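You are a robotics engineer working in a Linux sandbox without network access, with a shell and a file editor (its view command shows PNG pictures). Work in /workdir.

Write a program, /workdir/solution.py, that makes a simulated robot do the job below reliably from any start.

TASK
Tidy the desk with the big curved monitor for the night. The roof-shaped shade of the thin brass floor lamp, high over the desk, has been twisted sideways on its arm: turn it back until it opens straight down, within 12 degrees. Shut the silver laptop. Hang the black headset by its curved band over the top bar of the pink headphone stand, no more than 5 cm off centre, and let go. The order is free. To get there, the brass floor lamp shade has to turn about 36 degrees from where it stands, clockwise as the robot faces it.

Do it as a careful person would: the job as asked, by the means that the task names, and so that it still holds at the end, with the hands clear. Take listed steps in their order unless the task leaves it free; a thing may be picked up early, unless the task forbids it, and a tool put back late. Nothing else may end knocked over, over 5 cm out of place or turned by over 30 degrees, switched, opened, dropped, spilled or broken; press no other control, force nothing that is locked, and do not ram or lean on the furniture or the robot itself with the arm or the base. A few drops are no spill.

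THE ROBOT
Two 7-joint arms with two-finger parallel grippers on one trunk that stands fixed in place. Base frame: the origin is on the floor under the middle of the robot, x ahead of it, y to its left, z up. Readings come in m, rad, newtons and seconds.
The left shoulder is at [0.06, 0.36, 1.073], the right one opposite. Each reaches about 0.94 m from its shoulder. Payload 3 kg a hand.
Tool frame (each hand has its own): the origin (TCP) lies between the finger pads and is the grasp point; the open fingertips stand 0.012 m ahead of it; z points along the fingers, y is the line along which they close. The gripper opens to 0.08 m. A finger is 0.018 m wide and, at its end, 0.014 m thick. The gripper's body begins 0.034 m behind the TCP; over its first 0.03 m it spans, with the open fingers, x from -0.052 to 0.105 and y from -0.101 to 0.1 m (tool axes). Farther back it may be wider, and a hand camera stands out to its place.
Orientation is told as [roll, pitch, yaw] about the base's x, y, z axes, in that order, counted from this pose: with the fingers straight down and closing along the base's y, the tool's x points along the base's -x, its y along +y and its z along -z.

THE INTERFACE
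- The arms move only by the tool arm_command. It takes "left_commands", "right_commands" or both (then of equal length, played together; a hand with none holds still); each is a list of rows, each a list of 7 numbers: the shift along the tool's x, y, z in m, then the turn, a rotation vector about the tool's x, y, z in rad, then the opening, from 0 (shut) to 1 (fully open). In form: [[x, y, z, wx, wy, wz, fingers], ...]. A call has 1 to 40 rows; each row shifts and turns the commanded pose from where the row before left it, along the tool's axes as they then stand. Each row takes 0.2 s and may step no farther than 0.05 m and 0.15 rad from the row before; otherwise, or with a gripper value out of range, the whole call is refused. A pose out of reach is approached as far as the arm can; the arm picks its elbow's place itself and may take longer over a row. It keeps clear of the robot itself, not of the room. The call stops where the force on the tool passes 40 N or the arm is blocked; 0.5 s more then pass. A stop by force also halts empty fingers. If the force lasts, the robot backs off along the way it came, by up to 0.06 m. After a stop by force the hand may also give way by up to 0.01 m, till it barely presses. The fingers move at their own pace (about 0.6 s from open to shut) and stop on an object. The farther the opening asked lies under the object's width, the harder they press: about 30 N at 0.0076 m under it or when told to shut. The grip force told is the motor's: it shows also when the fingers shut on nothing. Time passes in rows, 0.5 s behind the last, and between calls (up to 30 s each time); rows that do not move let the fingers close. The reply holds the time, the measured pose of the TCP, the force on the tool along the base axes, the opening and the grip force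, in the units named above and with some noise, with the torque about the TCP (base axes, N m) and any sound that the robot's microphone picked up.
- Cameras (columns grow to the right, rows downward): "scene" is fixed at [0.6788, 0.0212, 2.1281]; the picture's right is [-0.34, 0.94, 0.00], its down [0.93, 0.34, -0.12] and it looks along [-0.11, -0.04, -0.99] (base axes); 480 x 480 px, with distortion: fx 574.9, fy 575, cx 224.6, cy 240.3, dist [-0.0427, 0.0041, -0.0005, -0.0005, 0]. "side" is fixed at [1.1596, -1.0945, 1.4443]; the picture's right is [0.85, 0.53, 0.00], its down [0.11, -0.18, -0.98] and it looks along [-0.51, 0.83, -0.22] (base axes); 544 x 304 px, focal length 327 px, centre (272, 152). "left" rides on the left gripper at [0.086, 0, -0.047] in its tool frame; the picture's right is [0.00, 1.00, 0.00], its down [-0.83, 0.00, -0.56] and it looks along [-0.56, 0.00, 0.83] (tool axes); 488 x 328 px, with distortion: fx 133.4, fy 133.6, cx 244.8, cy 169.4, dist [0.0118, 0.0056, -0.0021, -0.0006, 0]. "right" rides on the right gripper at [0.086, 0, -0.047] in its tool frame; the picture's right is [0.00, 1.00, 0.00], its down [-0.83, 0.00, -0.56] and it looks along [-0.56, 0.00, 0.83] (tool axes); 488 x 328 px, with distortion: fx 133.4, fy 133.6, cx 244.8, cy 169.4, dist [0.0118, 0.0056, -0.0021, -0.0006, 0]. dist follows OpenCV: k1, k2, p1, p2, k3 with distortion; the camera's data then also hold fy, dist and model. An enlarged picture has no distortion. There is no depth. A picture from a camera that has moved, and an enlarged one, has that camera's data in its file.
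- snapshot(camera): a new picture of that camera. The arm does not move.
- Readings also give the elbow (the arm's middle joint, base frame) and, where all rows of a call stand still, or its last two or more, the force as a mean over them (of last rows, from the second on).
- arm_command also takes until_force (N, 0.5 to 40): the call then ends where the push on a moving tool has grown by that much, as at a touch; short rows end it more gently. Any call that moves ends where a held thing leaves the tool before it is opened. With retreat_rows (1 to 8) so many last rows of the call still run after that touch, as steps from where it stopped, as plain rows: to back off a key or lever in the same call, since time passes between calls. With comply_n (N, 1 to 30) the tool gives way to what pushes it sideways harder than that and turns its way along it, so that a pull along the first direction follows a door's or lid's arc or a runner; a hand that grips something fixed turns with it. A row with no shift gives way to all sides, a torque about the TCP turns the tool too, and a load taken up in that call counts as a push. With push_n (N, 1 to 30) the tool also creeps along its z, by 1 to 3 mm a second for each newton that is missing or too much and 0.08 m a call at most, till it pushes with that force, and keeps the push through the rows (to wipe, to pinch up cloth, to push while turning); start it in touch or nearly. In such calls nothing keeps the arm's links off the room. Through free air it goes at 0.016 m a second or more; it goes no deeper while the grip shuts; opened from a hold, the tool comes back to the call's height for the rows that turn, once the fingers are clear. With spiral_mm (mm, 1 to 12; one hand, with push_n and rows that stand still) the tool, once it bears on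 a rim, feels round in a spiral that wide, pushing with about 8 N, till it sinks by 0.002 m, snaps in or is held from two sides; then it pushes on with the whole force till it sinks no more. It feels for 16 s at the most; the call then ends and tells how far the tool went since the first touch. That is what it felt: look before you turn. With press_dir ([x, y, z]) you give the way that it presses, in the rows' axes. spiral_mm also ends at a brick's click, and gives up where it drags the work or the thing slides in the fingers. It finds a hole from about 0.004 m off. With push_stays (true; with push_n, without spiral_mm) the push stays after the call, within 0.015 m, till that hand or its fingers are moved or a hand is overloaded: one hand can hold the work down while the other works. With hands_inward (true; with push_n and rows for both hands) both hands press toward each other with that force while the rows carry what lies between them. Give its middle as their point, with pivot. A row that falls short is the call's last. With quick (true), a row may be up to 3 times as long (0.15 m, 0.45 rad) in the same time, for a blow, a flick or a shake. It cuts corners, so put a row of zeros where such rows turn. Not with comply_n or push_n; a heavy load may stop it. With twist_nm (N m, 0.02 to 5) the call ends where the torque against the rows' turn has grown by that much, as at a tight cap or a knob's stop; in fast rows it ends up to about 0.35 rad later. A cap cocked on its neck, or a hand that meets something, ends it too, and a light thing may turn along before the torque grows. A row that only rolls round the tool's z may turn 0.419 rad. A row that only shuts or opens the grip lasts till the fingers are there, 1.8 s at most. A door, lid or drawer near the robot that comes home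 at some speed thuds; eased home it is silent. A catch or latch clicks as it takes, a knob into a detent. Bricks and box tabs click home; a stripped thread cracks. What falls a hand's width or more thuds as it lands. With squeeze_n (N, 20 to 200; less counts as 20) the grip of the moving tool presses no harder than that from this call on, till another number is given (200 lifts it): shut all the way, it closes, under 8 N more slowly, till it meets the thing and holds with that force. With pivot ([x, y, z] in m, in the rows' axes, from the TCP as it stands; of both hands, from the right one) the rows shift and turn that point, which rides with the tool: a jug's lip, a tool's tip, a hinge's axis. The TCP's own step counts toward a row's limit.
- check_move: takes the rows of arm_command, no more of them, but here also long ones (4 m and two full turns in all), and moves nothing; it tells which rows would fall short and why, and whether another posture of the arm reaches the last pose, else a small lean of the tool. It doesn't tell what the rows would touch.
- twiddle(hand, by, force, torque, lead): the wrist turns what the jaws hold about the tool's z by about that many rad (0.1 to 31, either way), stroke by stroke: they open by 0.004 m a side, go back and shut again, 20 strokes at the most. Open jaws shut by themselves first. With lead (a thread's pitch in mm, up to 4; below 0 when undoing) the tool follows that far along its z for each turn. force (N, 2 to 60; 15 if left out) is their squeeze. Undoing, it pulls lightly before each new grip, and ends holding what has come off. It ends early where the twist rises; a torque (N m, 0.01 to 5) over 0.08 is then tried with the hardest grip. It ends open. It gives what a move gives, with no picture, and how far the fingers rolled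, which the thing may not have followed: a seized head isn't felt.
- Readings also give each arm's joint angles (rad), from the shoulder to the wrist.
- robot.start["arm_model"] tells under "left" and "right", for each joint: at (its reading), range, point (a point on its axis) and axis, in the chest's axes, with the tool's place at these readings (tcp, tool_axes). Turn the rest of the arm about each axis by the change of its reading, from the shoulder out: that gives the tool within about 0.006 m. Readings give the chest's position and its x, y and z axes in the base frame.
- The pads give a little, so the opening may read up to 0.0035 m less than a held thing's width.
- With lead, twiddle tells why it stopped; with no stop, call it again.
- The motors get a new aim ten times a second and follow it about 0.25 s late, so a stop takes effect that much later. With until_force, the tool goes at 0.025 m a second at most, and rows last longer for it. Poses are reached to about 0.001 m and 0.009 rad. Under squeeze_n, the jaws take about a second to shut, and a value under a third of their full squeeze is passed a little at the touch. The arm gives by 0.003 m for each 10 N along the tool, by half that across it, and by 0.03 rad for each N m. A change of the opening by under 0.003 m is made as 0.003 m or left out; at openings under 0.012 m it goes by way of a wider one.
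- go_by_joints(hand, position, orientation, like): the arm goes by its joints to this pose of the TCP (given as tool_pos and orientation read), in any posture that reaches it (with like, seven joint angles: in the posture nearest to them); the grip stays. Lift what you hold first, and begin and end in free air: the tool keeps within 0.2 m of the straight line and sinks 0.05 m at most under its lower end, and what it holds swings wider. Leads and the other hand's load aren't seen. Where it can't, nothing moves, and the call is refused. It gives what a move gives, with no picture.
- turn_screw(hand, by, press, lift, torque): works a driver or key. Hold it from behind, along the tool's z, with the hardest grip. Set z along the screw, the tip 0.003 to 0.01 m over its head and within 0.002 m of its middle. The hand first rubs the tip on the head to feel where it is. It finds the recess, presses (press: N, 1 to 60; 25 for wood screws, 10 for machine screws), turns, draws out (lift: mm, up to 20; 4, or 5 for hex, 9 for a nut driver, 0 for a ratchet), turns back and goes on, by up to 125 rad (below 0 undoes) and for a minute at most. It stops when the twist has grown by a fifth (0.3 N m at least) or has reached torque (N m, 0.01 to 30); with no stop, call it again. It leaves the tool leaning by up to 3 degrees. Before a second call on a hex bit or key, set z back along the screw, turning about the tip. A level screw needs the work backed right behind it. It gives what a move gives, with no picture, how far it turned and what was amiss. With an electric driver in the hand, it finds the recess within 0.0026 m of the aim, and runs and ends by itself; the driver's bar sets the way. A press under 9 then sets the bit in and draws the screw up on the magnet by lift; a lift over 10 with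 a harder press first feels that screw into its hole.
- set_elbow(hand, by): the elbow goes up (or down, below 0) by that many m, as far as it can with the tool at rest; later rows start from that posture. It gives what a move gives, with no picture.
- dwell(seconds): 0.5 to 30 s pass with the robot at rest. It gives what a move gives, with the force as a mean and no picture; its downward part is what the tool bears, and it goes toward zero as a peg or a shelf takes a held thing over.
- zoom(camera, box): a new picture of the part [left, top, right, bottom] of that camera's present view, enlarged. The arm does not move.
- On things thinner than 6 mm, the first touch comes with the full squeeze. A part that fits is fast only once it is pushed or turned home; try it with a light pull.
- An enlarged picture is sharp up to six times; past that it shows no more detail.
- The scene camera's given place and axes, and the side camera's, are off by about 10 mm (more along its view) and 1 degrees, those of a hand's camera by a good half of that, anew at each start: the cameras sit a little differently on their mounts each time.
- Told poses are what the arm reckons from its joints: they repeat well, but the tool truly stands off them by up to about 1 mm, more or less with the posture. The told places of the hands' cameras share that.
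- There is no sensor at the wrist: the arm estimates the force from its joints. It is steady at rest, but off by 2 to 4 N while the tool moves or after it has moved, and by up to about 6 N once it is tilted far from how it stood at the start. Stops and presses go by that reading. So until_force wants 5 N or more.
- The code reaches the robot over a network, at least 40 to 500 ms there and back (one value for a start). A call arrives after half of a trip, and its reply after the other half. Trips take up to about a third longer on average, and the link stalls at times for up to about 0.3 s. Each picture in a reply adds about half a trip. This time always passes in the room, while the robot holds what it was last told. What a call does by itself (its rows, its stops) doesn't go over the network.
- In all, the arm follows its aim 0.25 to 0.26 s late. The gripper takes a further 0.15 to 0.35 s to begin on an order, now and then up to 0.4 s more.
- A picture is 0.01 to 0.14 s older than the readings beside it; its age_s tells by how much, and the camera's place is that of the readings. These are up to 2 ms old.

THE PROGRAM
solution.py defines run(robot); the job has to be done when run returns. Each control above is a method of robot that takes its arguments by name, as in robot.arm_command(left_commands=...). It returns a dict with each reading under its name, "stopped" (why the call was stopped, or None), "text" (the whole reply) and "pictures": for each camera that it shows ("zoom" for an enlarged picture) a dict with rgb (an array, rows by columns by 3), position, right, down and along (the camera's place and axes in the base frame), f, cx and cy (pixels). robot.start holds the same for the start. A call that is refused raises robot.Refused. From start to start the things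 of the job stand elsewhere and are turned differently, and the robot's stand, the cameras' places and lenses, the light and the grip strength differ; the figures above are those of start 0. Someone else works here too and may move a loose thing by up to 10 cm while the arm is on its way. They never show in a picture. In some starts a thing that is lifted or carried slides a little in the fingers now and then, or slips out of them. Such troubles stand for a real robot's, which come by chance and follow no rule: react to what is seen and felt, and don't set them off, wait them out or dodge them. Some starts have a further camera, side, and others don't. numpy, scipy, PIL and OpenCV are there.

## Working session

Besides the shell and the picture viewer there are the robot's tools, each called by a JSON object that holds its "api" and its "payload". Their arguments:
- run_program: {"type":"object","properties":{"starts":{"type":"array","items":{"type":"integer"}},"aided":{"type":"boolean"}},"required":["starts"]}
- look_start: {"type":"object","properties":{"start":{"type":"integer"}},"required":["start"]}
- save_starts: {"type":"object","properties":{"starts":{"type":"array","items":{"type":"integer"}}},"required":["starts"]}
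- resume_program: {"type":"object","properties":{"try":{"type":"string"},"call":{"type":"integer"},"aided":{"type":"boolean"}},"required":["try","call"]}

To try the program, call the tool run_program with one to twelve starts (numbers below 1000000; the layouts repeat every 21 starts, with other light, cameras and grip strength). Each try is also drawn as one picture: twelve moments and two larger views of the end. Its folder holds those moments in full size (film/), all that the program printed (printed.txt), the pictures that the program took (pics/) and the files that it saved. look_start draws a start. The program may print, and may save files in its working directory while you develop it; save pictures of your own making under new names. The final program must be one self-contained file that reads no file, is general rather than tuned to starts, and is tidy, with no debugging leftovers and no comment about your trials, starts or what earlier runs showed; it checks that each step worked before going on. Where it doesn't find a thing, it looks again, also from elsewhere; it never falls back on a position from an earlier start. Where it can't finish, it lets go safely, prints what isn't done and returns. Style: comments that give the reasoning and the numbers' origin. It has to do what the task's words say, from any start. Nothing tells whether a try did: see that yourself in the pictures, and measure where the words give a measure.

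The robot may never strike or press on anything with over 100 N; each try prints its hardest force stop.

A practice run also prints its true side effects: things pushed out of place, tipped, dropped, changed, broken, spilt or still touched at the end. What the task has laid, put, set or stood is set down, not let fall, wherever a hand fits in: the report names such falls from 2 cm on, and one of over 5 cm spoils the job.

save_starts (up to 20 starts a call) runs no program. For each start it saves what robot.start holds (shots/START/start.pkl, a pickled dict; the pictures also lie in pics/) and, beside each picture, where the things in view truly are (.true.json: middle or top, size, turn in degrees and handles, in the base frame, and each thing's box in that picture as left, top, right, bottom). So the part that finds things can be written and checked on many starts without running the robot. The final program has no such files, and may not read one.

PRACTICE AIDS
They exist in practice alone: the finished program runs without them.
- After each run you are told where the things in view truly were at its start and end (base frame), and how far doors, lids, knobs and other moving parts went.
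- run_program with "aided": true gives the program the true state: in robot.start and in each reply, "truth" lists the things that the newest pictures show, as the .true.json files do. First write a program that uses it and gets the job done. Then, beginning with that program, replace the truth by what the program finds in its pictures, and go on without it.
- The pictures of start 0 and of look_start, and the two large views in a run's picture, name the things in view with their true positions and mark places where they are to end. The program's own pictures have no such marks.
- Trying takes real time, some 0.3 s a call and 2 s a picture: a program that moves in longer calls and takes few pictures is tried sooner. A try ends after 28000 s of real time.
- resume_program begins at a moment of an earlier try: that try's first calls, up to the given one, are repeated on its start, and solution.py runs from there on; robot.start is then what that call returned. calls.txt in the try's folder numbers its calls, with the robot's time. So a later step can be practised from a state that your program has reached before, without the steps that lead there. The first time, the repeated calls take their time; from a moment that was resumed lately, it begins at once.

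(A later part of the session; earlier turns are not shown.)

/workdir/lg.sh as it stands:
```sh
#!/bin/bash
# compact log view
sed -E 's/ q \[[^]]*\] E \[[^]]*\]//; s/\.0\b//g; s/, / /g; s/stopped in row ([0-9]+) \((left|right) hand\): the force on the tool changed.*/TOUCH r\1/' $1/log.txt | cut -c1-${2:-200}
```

View /workdir/runs/015_start32/film.png

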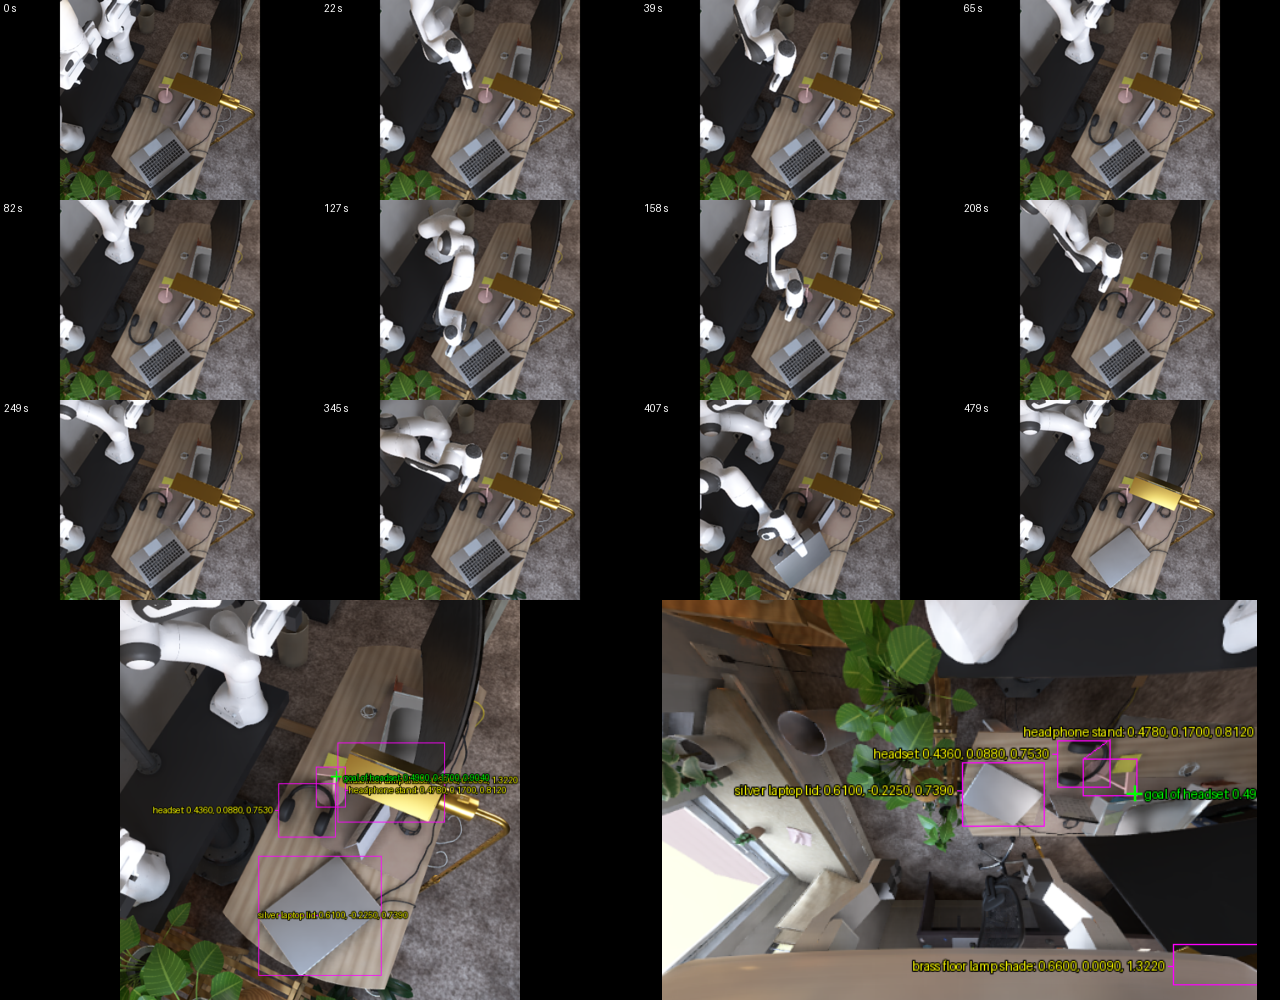

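```bash
cd /workdir && for s in 39 43; do echo == $s; ./lg.sh runs/015_start$s 210 | awk '/CONFIRM LAPTOP/{f=1} /FIT COVER/{print; f=0} f'; done; echo; ./lg.sh runs/015_start37 190 | awk '/squeeze_n/{f=1} /SEARCH LAPTOP/{f=0} f' | grep -v -E 'STAND|1\.3[45]' | cut -c1-170 | head -60; grep -h -E 'SHADE' runs/015_*/log.txt | cut -c1-110 | sed -E 's/\.0\b//g; s/, / /g'
```

```text
== 39
CONFIRM LAPTOP [73] [0.69] err [1.6 1.3 -0.2 -0 -0 0.4 -0.1]  pose [710.6 -276.7 735.8 -0 -0 -27.7 104] 0.1s
  #74 R 4 {'until_force': 12} t 93.9 [0.7578 -0.3017 0.9409] [6 -0 62] F [-0.9 1 -1.1] gap 0.0399  
  #75 R 1 {} t 95.1 [0.7577 -0.3016 0.941] [7 -0 62] F [-0.6 1.2 -2] gap 0.007  
  #76 R 3 {'push_n': 20} t 96.3 [0.7577 -0.3016 0.9409] [6 -0 62] F [-5.1 0.1 18.7] gap 0.007  
  #77 R 40 {'push_n': 20} t 104.9 [0.6283 -0.2322 0.9227] [-28 -0 62] F [0.4 1.7 20.6] gap 0.0049  
  #78 R 12 {'push_n': 20} t 107.8 [0.5953 -0.2142 0.8983] [-40 -0 63] F [-1.2 5.4 22] gap 0.0049  
  #79 R 1 {} t 109.9 [0.5952 -0.2142 0.8983] [-40 -0 63] F [0.2 3.7 0.1] gap 0.021  
  #80 R 3 {} t 111.1 [0.5669 -0.2017 0.9289] [-39 0 63] F [1 3.3 -1.1] gap 0.021  
  #81 R 7 {} t 113.1 [0.62 -0.23 0.9199] [0 0 62] F [0.5 1.1 -1.7] gap 0  
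  #82 R 17 {} t 117 [0.5412 -0.1864 0.7701] [0 -0 62] F [-5.4 2.3 8.2] gap 0  
    SHORT 0.0042 0.006
  #83 R 29 {'until_force': 18} t 121.2 [0.5423 -0.1866 0.7549] [0 -0 62] F [-0.5 0.3 -0.5] gap 0.0101 stopped in row 18 (right hand): the force on the tool passed its limit at 40 N (the readin 
  #84 R 3 {} t 122.6 [0.5426 -0.1875 0.8745] [0 -0 62] F [0.1 1.8 -2.8] gap 0  
  #85 R 6 {} t 125.1 [0.5207 -0.3014 1.0678] [-0 -6 40] F [-1 1.1 -2.4] gap 0.0801  
  #87 R 8 {} t 128.2 [0.4725 -0.1754 1.0565] [0 -11 -20] F [-1.3 2.3 -2.1] gap 0.0801  
FIT COVER [86 88] [0.92 0.77] err [2.7 1.7 -0.3 -0 -0 0.4 0.4]  moved [1.2 0.4 -0.1 -0 0 -0 0] mounts [-0.4 1.2 3.1 -3.8 1.8 0 -8 -0.9 8.8 -8.4 -4.1 3]
== 43
CONFIRM LAPTOP [73] [0.86] err [-2.7 1.1 -0.6 -0 0 0 0.3]  pose [706.3 -276.9 735.4 -0 0 -28.1 104.4] 0.1s
  #74 R 4 {'until_force': 12} t 104.9 [0.7554 -0.304 0.9407] [6 -0 62] F [0.4 0.3 -0.4] gap 0.04  
  #75 R 1 {} t 106.2 [0.7554 -0.304 0.9407] [7 -0 62] F [3.1 -0.4 0] gap 0.0067  
  #76 R 3 {'push_n': 20} t 107.5 [0.7553 -0.304 0.9407] [7 -0 62] F [0.7 -1.9 18.1] gap 0.0069  
  #77 R 40 {'push_n': 20} t 116.2 [0.6244 -0.2341 0.9242] [-28 -0 62] F [-9.3 -5.6 19.6] gap 0.005  
  #78 R 12 {'push_n': 20} t 119.3 [0.5909 -0.2162 0.8994] [-39 -0 62] F [-8.9 -2 19.6] gap 0.005  
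  #79 R 1 {} t 121.1 [0.5914 -0.2164 0.8993] [-39 0 62] F [1 1.6 0.3] gap 0.021  
  #80 R 3 {} t 123.2 [0.5666 -0.2 0.9318] [-38 0 62] F [0.1 1.7 0] gap 0.021  
  #81 R 7 {} t 125.3 [0.6164 -0.2298 0.9208] [0 -0 62] F [-0.1 -0.3 -0.1] gap 0  
  #82 R 17 {} t 129.4 [0.5389 -0.1866 0.7683] [0 0 62] F [-2 1.3 4.4] gap 0  
  #83 R 27 {'until_force': 18} t 133.5 [0.5385 -0.1867 0.7537] [-0 0 62] F [-0.8 0.3 -0.5] gap 0.01 stopped in row 17 (right hand): the force on the tool passed its limit at 40 N (the readin 
  #84 R 3 {} t 134.8 [0.5388 -0.187 0.8733] [-0 -0 62] F [-0.6 0.3 -0.6] gap 0  
  #85 R 6 {} t 136.8 [0.5175 -0.2996 1.0672] [0 -6 40] F [0.2 0.4 -1.9] gap 0.08  
  #87 R 8 {} t 139.4 [0.4704 -0.1749 1.055] [-0 -11 -20] F [0.9 -0.3 -0.1] gap 0.08  
FIT COVER [86 88] [0.93 0.89] err [-2.6 0.2 -0.6 -0 0 -0.1 0.1]  moved [0 -1 -0 0 0 -0.1 0.1] mounts [-1.9 1.1 -14.9 3.5 -4.6 3.1 -3.3 1 -4.1 -0 -4.3 -0.1]

  #33 L 1 {'squeeze_n': 200} t 44.9 [0.4498 -0.0389 0.8874] [-0 -0 -90] F [-1.2 1.7 0.1] gap 0.0161  
CONFIRM LOOSE_HEADSET [34] [0.8] err [-1.3 -0.5 -0.8 0.4 -0.4 0.3 0] ('tilt' 0) pose [449 -10.8 761.2 0.4 -0.4 -89.8 0] 0.3s
    truth headset [0.45 -0.01 0.813] -> [0.467 -0.01 0.829] 180 10
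  #35 L 7 {} t 47.2 [0.4796 -0.0393 0.902] [-10 0 -90] F [-1.2 -0.2 -3.5] gap 0.0161  
CONFIRM LOOSE_HEADSET [36] [0.83] err [-1.8 -0 -0.3 -9.7 -0.8 0.2 0] ('tilt' 10) pose [456.6 -10.7 777.4 -9.7 -0.8 -89.9 0] 0.3s
    truth headset [0.467 -0.01 0.828] -> [0.441 -0.07 0.775] -93 74
  #37 L 20 {} t 52.5 [0.4827 0.0302 0.9185] [-0 1 1] F [-1.4 -1 -0.9] gap 0 stopped in row 20 (left hand): the held thing left the tool; the commanded pose is now the 
    truth headset [0.441 -0.07 0.775] -> [0.44 -0.121 0.748] 90 104
  #38 L 1 {} t 53.7 [0.4827 0.0302 0.9184] [-0 1 1] F [-1.5 -1 -0.9] gap 0.0161  
  #39 L 3 {} t 54.9 [0.4835 0.0308 0.9702] [-0 1 1] F [-0.5 -2.2 -2.4] gap 0.0161  
PRINT Hanging the headset: the left hand was stopped: stopped in row 20 (left hand): the held thing left the tool; the commanded pose is now the measured one
  #45 L 8 {} t 63.5 [0.388 0.1049 1.0755] [0 -11 35] F [-2.1 -1.2 -0.3] gap 0.0798  
  #47 L 5 {} t 65.3 [0.4196 0.17 1.0932] [-0 -0 0] F [-1.7 -1.5 -1.5] gap 0.0798  
  #49 L 9 {} t 67.9 [0.4458 0.2634 1.0604] [0 -11 -70] F [-1.3 0.7 -1] gap 0.0798  
SEARCH HEADSET [54 55] [0.43 0.38] err [1.9 45.3 64.8 2.5 -0.1 -0.1 0] ('tilt' 104) pose [442.1 -73.4 761.8 2.5 -0.1 -0.1 0] 3.1s
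SEARCH LOOSE_HEADSET [54 55] [0.92 0.88] err [3.4 -2.9 -3.5 105 -0.6 0 0] ('tilt' 104) pose [443.2 -74.6 757.8 105 -0.6 360.1 0] 22.4s
  #56 L 12 {} t 101.7 [0.4078 -0.1234 1.0643] [0 6 0] F [-2.3 1.3 0.9] gap 0.0798  
  #58 L 9 {} t 104.9 [0.4098 -0.0299 1.0488] [-1 -6 -70] F [1.4 1.1 -0.1] gap 0.0798  
FIT LOOSE_HEADSET [57 59] [0.77 0.88] err [0.3 -1.6 -0.1 103.4 -0.3 0.4 0] ('tilt' 104) moved [-3.3 1.6 2 -1.7 0.3 0.4 0] mounts [2.6 6.9 12.3 -1.4 0.8 0.4 0 0 0 0 0 0]
  #60 L 9 {} t 107.6 [0.4414 -0.2034 0.9701] [0 -0 1] F [-0.4 0.9 -1.3] gap 0.0364  
CONFIRM HEADSET [61] [0.84] err [-1.2 -1.8 -0.3 103.5 -0.3 0.2 0] ('tilt' 104) pose [438.6 -73.2 759.6 103.5 -0.3 360.2 0] 0.1s
  #62 L 3 {} t 109 [0.4394 -0.2046 0.9275] [-0 0 1] F [-0.2 0.2 0.4] gap 0.0364  
CONFIRM HEADSET [63] [0.87] err [-1.3 -1.7 -0.4 103.7 -0.2 0.2 0] ('tilt' 104) pose [438.4 -73.1 759.6 103.7 -0.2 360.3 0] 0.1s
  #64 L 40 {'until_force': 8} t 117.8 [0.4382 -0.2047 0.7718] [-0 0 1] F [-1 -1.1 1.4] gap 0.0364  
  #65 L 12 {'until_force': 8} t 120.7 [0.4375 -0.2048 0.733] [-0 0 1] F [-2.9 -0.4 0.7] gap 0.0364 TOUCH r11
  #66 L 1 {} t 121.4 [0.4388 -0.2039 0.7341] [-0 -0 1] F [-2.5 -1.2 -1.2] gap 0.0364  
  #67 L 1 {'squeeze_n': 20} t 123.4 [0.4387 -0.204 0.734] [-0 -0 1] F [-1.9 -1.8 -1.5] gap 0.0168  
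    truth headset [0.439 -0.123 0.748] -> [0.438 -0.085 0.834] -89 30
  #68 L 19 {} t 128.4 [0.4379 -0.1267 0.9049] [-0 0 1] F [-1.8 -0.6 -5.1] gap 0.0161  
CONFIRM LOOSE_HEADSET [69] [0.72] err [-0.8 -0.8 -1.1 29.8 -0.5 0.1 0] ('tilt' 30) pose [437.1 -60.5 787.6 29.8 -0.5 1.1 0] 0.4s
  #70 L 1 {} t 129.8 [0.4389 -0.1259 0.9051] [0 0 1] F [-1.9 -0.9 -4.5] gap 0.0161  
    truth headset [0.438 -0.084 0.834] -> [0.439 -0.085 0.805] -89 30
  #71 L 16 {'until_force': 6} t 133.8 [0.4388 -0.1271 0.8763] [0 1 1] F [-1 0 -1.4] gap 0.0161 TOUCH r16
  #72 L 1 {} t 135.3 [0.4395 -0.1261 0.8762] [0 1 1] F [-1.7 -0.2 0.6] gap 0.022  
CONFIRM LOOSE_HEADSET [73] [0.7] err [-1.2 -2.2 -0.1 28.3 0.2 0.6 0] ('tilt' 29) pose [438 -61 760 28.3 0.2 1.6 0] 0.1s
    truth headset [0.44 -0.083 0.805] -> [0.439 -0.041 0.813] -89 1
  #74 L 19 {} t 139.9 [0.4657 -0.0395 0.8873] [0 0 2] F [-3.7 1 0] gap 0.022  
CONFIRM LOOSE_HEADSET [75] [0.86] err [-0.8 -1.4 -0.6 1.2 -0.2 0.9 0] ('tilt' 1) pose [438.3 -41.3 761.4 1.2 -0.2 1.9 0] 0.2s
  #76 L 1 {} t 141.1 [0.4657 -0.0432 0.889] [0 -0 2] F [-1.7 1.1 -1.3] gap 0.022  
  #77 L 1 {'squeeze_n': 200} t 142.2 [0.4657 -0.0432 0.889] [0 -0 2] F [-1.5 1.3 -1.3] gap 0.0157  
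CONFIRM LOOSE_HEADSET [78] [0.88] err [-0.7 -1.8 -0.4 1.6 -0.2 0.4 0] ('tilt' 2) pose [438.4 -41.3 761.6 1.6 -0.2 1.4 0] 0.3s
  #79 L 3 {} t 144 [0.4654 -0.0389 0.9055] [-1 -0 3] F [-2.2 -0.5 -0.4] gap 0.0154  
CONFIRM LOOSE_HEADSET [80] [0.93] err [-0.7 -2.2 -0.6 0.2 -0.3 0.3 0] ('tilt' 0) pose [438.6 -41.1 761.4 0.2 -0.3 2.3 0] 0.3s
    truth headset [0.439 -0.039 0.813] -> [0.454 0.029 0.843] -90 0
  #81 L 4 {} t 145.8 [0.481 0.0293 0.9353] [-1 0 1] F [-1.7 -1.8 -4] gap 0.0154  
  #82 R 10 {} t 148.4 [0.3818 -0.2046 1.0823] [-0 -36 72] F [2.3 -0.4 -0.2] gap 0.0801  
CONFIRM LOOSE_HEADSET [83 84] [0.94 0.91] err [-0.3 -1.5 -0.2 -0 -0.2 0.3 0] ('tilt' 0) pose [453.9 27.5 791.8 -0 -0.2 0.3 0] 0.6s
  #87 L 1 {} t 150.4 [0.481 0.0292 0.9356] [-1 0 1] F [-1.9 -0.1 -2.4] gap 0.0154  
    truth headset [0.454 0.029 0.843] -> [0.454 0.03 0.816] -90 1
  #88 L 18 {'until_force': 6} t 154 [0.4814 0.03 0.908] [-1 1 1] F [-2.3 -0.9 -1] gap 0.0154 TOUCH r15
    truth headset [0.454 0.03 0.816] -> [0.45 0.028 0.814] -90 2
  #89 L 1 {} t 155.2 [0.4815 0.0299 0.9082] [-1 1 1] F [-2.8 -0.4 0.7] gap 0.0224  
CONFIRM LOOSE_HEADSET [90] [0.91] err [-0.5 -1.3 -0.4 1.2 -0.9 0.5 0] ('tilt' 2) pose [450.4 27.8 762.6 1.2 -0.9 0.5 0] 0.1s
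  #91 L 10 {} t 158 [0.4762 0.0285 0.8905] [0 0 1] F [-1.9 0.2 -3] gap 0.0224  
CONFIRM LOOSE_HEADSET [92] [0.89] err [-0.2 -1.7 -0.4 1.4 -0.8 0.7 0] ('tilt' 2) pose [450.5 27.5 762.7 1.4 -0.8 0.7 0] 0.2s
  #93 L 1 {} t 159.1 [0.4763 0.0253 0.8898] [0 0 1] F [-3.2 0.2 -1.3] gap 0.0224  
  #94 L 1 {'squeeze_n': 200} t 160.8 [0.4762 0.0253 0.8901] [-0 -1 1] F [-2.5 -0.2 -1.5] gap 0.0161  
CONFIRM LOOSE_HEADSET [95] [0.88] err [0.3 -1.9 0.1 1.6 -0.7 0.3 0] ('tilt' 2) pose [450.9 27.5 763.1 1.6 -0.7 0.3 0] 0.3s
    truth headset [0.45 0.028 0.814] -> [0.45 0.03 0.831] -90 1
  #96 L 3 {} t 162.4 [0.4765 0.0295 0.9068] [-2 -0 1] F [-1 -1 -4.9] gap 0.0161  
SEARCH SHADE [5 6] [0.65 0.6 ] err [14.3 4 -2.1 -0 -0 -0.3 0]  pose [570.3 14 1307.9 -36
SEARCH SHADE [203 204] [0.7  0.52] err [5 -2.1 -0.8 0.8 -0 -0.6 0]  pose [561 7.9 1309.2 -35
FIT SHADE [208 210 212] [0.54 0.8  0.96] err [1.1 -0.4 0.2 -0.4 -0.1 -0.2 0]  moved [-3.9 1.8 1,
FIT SHADE [220 222 224] [0.93 0.72 0.78] err [1 -0.3 0.8 -0.6 -0.2 0 0]  moved [-0.1 -1 0.6,
SEARCH SHADE [5 6] [0.81 0.54] err [5 1.4 -5.3 -0 -0 -0.1 0]  pose [511 -38.6 1304.7 -36
SEARCH SHADE [97 98] [0.81 0.44] err [0.9 -0.8 -0.7 0.2 0 0.2 0]  pose [506.9 -40.8 1309.3 -35.8
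FIT SHADE [102 104 106] [0.61 0.83 0.63] err [1.5 -1.7 -0.7 -0.2 0.1 -0.2 0]  moved [0.6 -0.9 -0
FIT SHADE [114 116 118] [0.94 0.81 0.74] err [2.1 -1.3 0 -0.2 -0 -0.3 0]  moved [0.6 0.4 0.7 
SEARCH SHADE [5 6] [0.74 0.64] err [5.6 7.5 -3.1 -0.2 0 -0 0]  pose [511.6 -32.5 1306.9 -36.2,
SEARCH SHADE [92 93] [0.67 0.46] err [0.8 -0.3 -0.9 0.6 0 0.1 0]  pose [506.8 -40.3 1309.1 -35.4
FIT SHADE [97 99 101] [0.6  0.78 0.6 ] err [1.8 0.5 -0.8 -0.1 0.1 0.1 0]  moved [0.9 0.8 0.1 -0.7
FIT SHADE [109 111 113] [0.92 0.76 0.82] err [2.9 0.9 -0.3 -0.5 -0.1 -0.1 0]  moved [0.1 0.4 0.5 
SEARCH SHADE [5 6] [0.54 0.52] err [8.1 -5.1 -7.6 4.2 -0 1.3 0]  pose [614.1 54.9 1302.4 -31.8 
SEARCH SHADE [92 93] [0.52 0.5 ] err [7 -2.3 -1.2 2.8 -0 0.9 0]  pose [613 57.7 1308.8 -33.2
FIT SHADE [97 99 101] [0.58 0.86 0.61] err [1.3 -1.6 0.5 -0.2 -0.2 -0.1 0]  moved [-5.7 0.7 1.6 -
FIT SHADE [109 111 113] [0.91 0.76 0.9 ] err [1.4 -1.2 0.8 -0.5 -0.3 0.1 0]  moved [0.1 0.4 0.4 -
SEARCH SHADE [5 6] [0.64 0.71] err [2.9 3.2 -2.2 -1.3 -0 -0.3 0]  pose [608.9 13.2 1307.8 -37.3,
SEARCH SHADE [92 93] [0.69 0.57] err [2.9 1.5 -0.8 -0.2 -0 2.6 0]  pose [608.9 11.5 1309.2 -36.2
FIT SHADE [97 99 101] [0.61 0.82 0.62] err [0.7 -0.5 -0.8 -0.3 0.1 0.2 0]  moved [-2.2 -2.1 -0.1 
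FIT SHADE [109 111 113] [0.94 0.78 0.82] err [1.4 -0.9 0.1 -0.7 -0.1 0.4 0]  moved [-0.3 -1.4 1,
SEARCH SHADE [5 6] [0.87 0.58] err [-2.2 5.9 -5.4 -0.6 -0 0.3 0]  pose [553.8 15.9 1304.6 -36.6,
SEARCH SHADE [152 153] [0.82 0.45] err [2.2 -0.3 0.5 -0.1 0 0.3 0]  pose [558.2 9.7 1310.5 -36.1
FIT SHADE [157 159 161] [0.56 0.93 0.57] err [2 -2.5 -0.1 -0.3 -0.2 -0.7 0]  moved [-0.2 -2.2 -0
FIT SHADE [169 171 173] [0.95 0.77 0.91] err [2.5 -3.5 1 -0.1 -0.4 0.2 0]  moved [-0.6 -2 1.1,
SEARCH SHADE [5 6] [0.7  0.57] err [8.9 8.2 -3.5 0.2 -0.1 -0 0]  pose [614.9 18.2 1306.5 -35.8 
SEARCH SHADE [98 99] [0.69 0.52] err [3.2 0.2 -1.2 0.5 0 0.2 0]  pose [609.2 10.2 1308.8 -35.5 
FIT SHADE [103 105 107] [0.6  0.89 0.46] err [-1 -0.7 -1.2 0 0 -0.1 0]  moved [-4.2 -0.9 -0.
FIT SHADE [115 117 119] [0.96 0.65 0.9 ] err [1.4 1.8 -1.7 0.1 -0 0.3 0]  moved [1.4 1.4 -0.4 -
SEARCH SHADE [5 6] [0.85 0.58] err [0.3 10.8 -3.5 -0.1 -0 -0.4 0]  pose [556.3 20.8 1306.5 -36.1
SEARCH SHADE [92 93] [0.83 0.43] err [2.3 -0.9 0.1 0.5 0 -0.3 0]  pose [558.3 9.1 1310.1 -35.5 
FIT SHADE [97 99 101] [0.58 0.86 0.81] err [1.3 -0.2 0.3 -0.2 -0.1 -0.6 0]  moved [-0.9 0.6 0.2 -
FIT SHADE [109 111 113] [0.96 0.78 0.66] err [2.3 -0.2 0.7 0.1 -0.2 -0.4 0]  moved [1 -0.9 0.4 
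SEARCH SHADE [5 6] [0.8  0.55] err [7.1 11.6 -6 -0.2 -0 -0.2 0]  pose [563.1 21.6 1304 -36.2
SEARCH SHADE [92 93] [0.82 0.46] err [1.8 -0.1 -0.1 0.1 -0 -0.2 0]  pose [557.8 9.9 1309.9 -35.9
FIT SHADE [97 99 101] [0.64 0.84 0.64] err [1.5 -1.1 -0 -0.1 0 -0 0]  moved [-0.3 -1 0.1 
FIT SHADE [109 111 113] [0.95 0.86 0.8 ] err [1.7 0 0.5 -0.5 -0.1 -0.1 0]  moved [0.1 0.1 0.5 -
SEARCH SHADE [5 6] [0.65 0.58] err [11.5 -1 -8.2 1.3 0 -0.3 0]  pose [567.5 9 1301.8 -34.7 
SEARCH SHADE [92 93] [0.6  0.51] err [8.7 -3.2 0 1.7 -0.1 -0.1 0]  pose [564.7 6.8 1310 -34.3,
FIT SHADE [97 99 101] [0.57 0.91 0.59] err [0.5 -0.7 -0.2 -0.2 -0.2 -0.2 0]  moved [-8.1 2.4 -0.3,
FIT SHADE [109 111 113] [0.95 0.79 0.81] err [1.9 -0.8 0.1 -0.4 -0.2 0.2 0]  moved [-0.6 -1 0.3,
SEARCH SHADE [5 6] [0.63 0.52] err [14.2 1 -4.7 2.3 -0 0.8 0]  pose [620.2 61 1305.3 -33.7 
SEARCH SHADE [92 93] [0.65 0.52] err [5.6 -0.8 -0.8 3.4 -0.1 0.8 0]  pose [611.6 59.2 1309.2 -32.7
FIT SHADE [97 99 101] [0.59 0.78 0.67] err [1.5 -0.3 -0.6 -0 -0.1 -0.2 0]  moved [-4.1 0.5 0.2 
FIT SHADE [109 111 113] [0.93 0.69 0.8 ] err [1.6 0.8 -0.1 -0.5 -0.2 -0.1 0]  moved [0.1 1.1 0.5 
SEARCH SHADE [5 6] [0.74 0.58] err [15.7 11.6 -3 0.1 -0 -0.1 0]  pose [571.7 21.6 1307 -36
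SEARCH SHADE [92 93] [0.79 0.47] err [4.4 0.7 0.5 -0.5 0.1 0 0]  pose [560.4 10.7 1310.5 -36.5 
FIT SHADE [97 99 101] [0.61 0.84 0.63] err [1 -1.8 -0.3 -0.4 0 0.2 0]  moved [-3.4 -2.4 -0.8 
FIT SHADE [109 111 113] [0.93 0.74 0.86] err [2.1 -1.7 0.5 -0.6 -0.1 0.5 0]  moved [0.2 -0.9 0.8 
```

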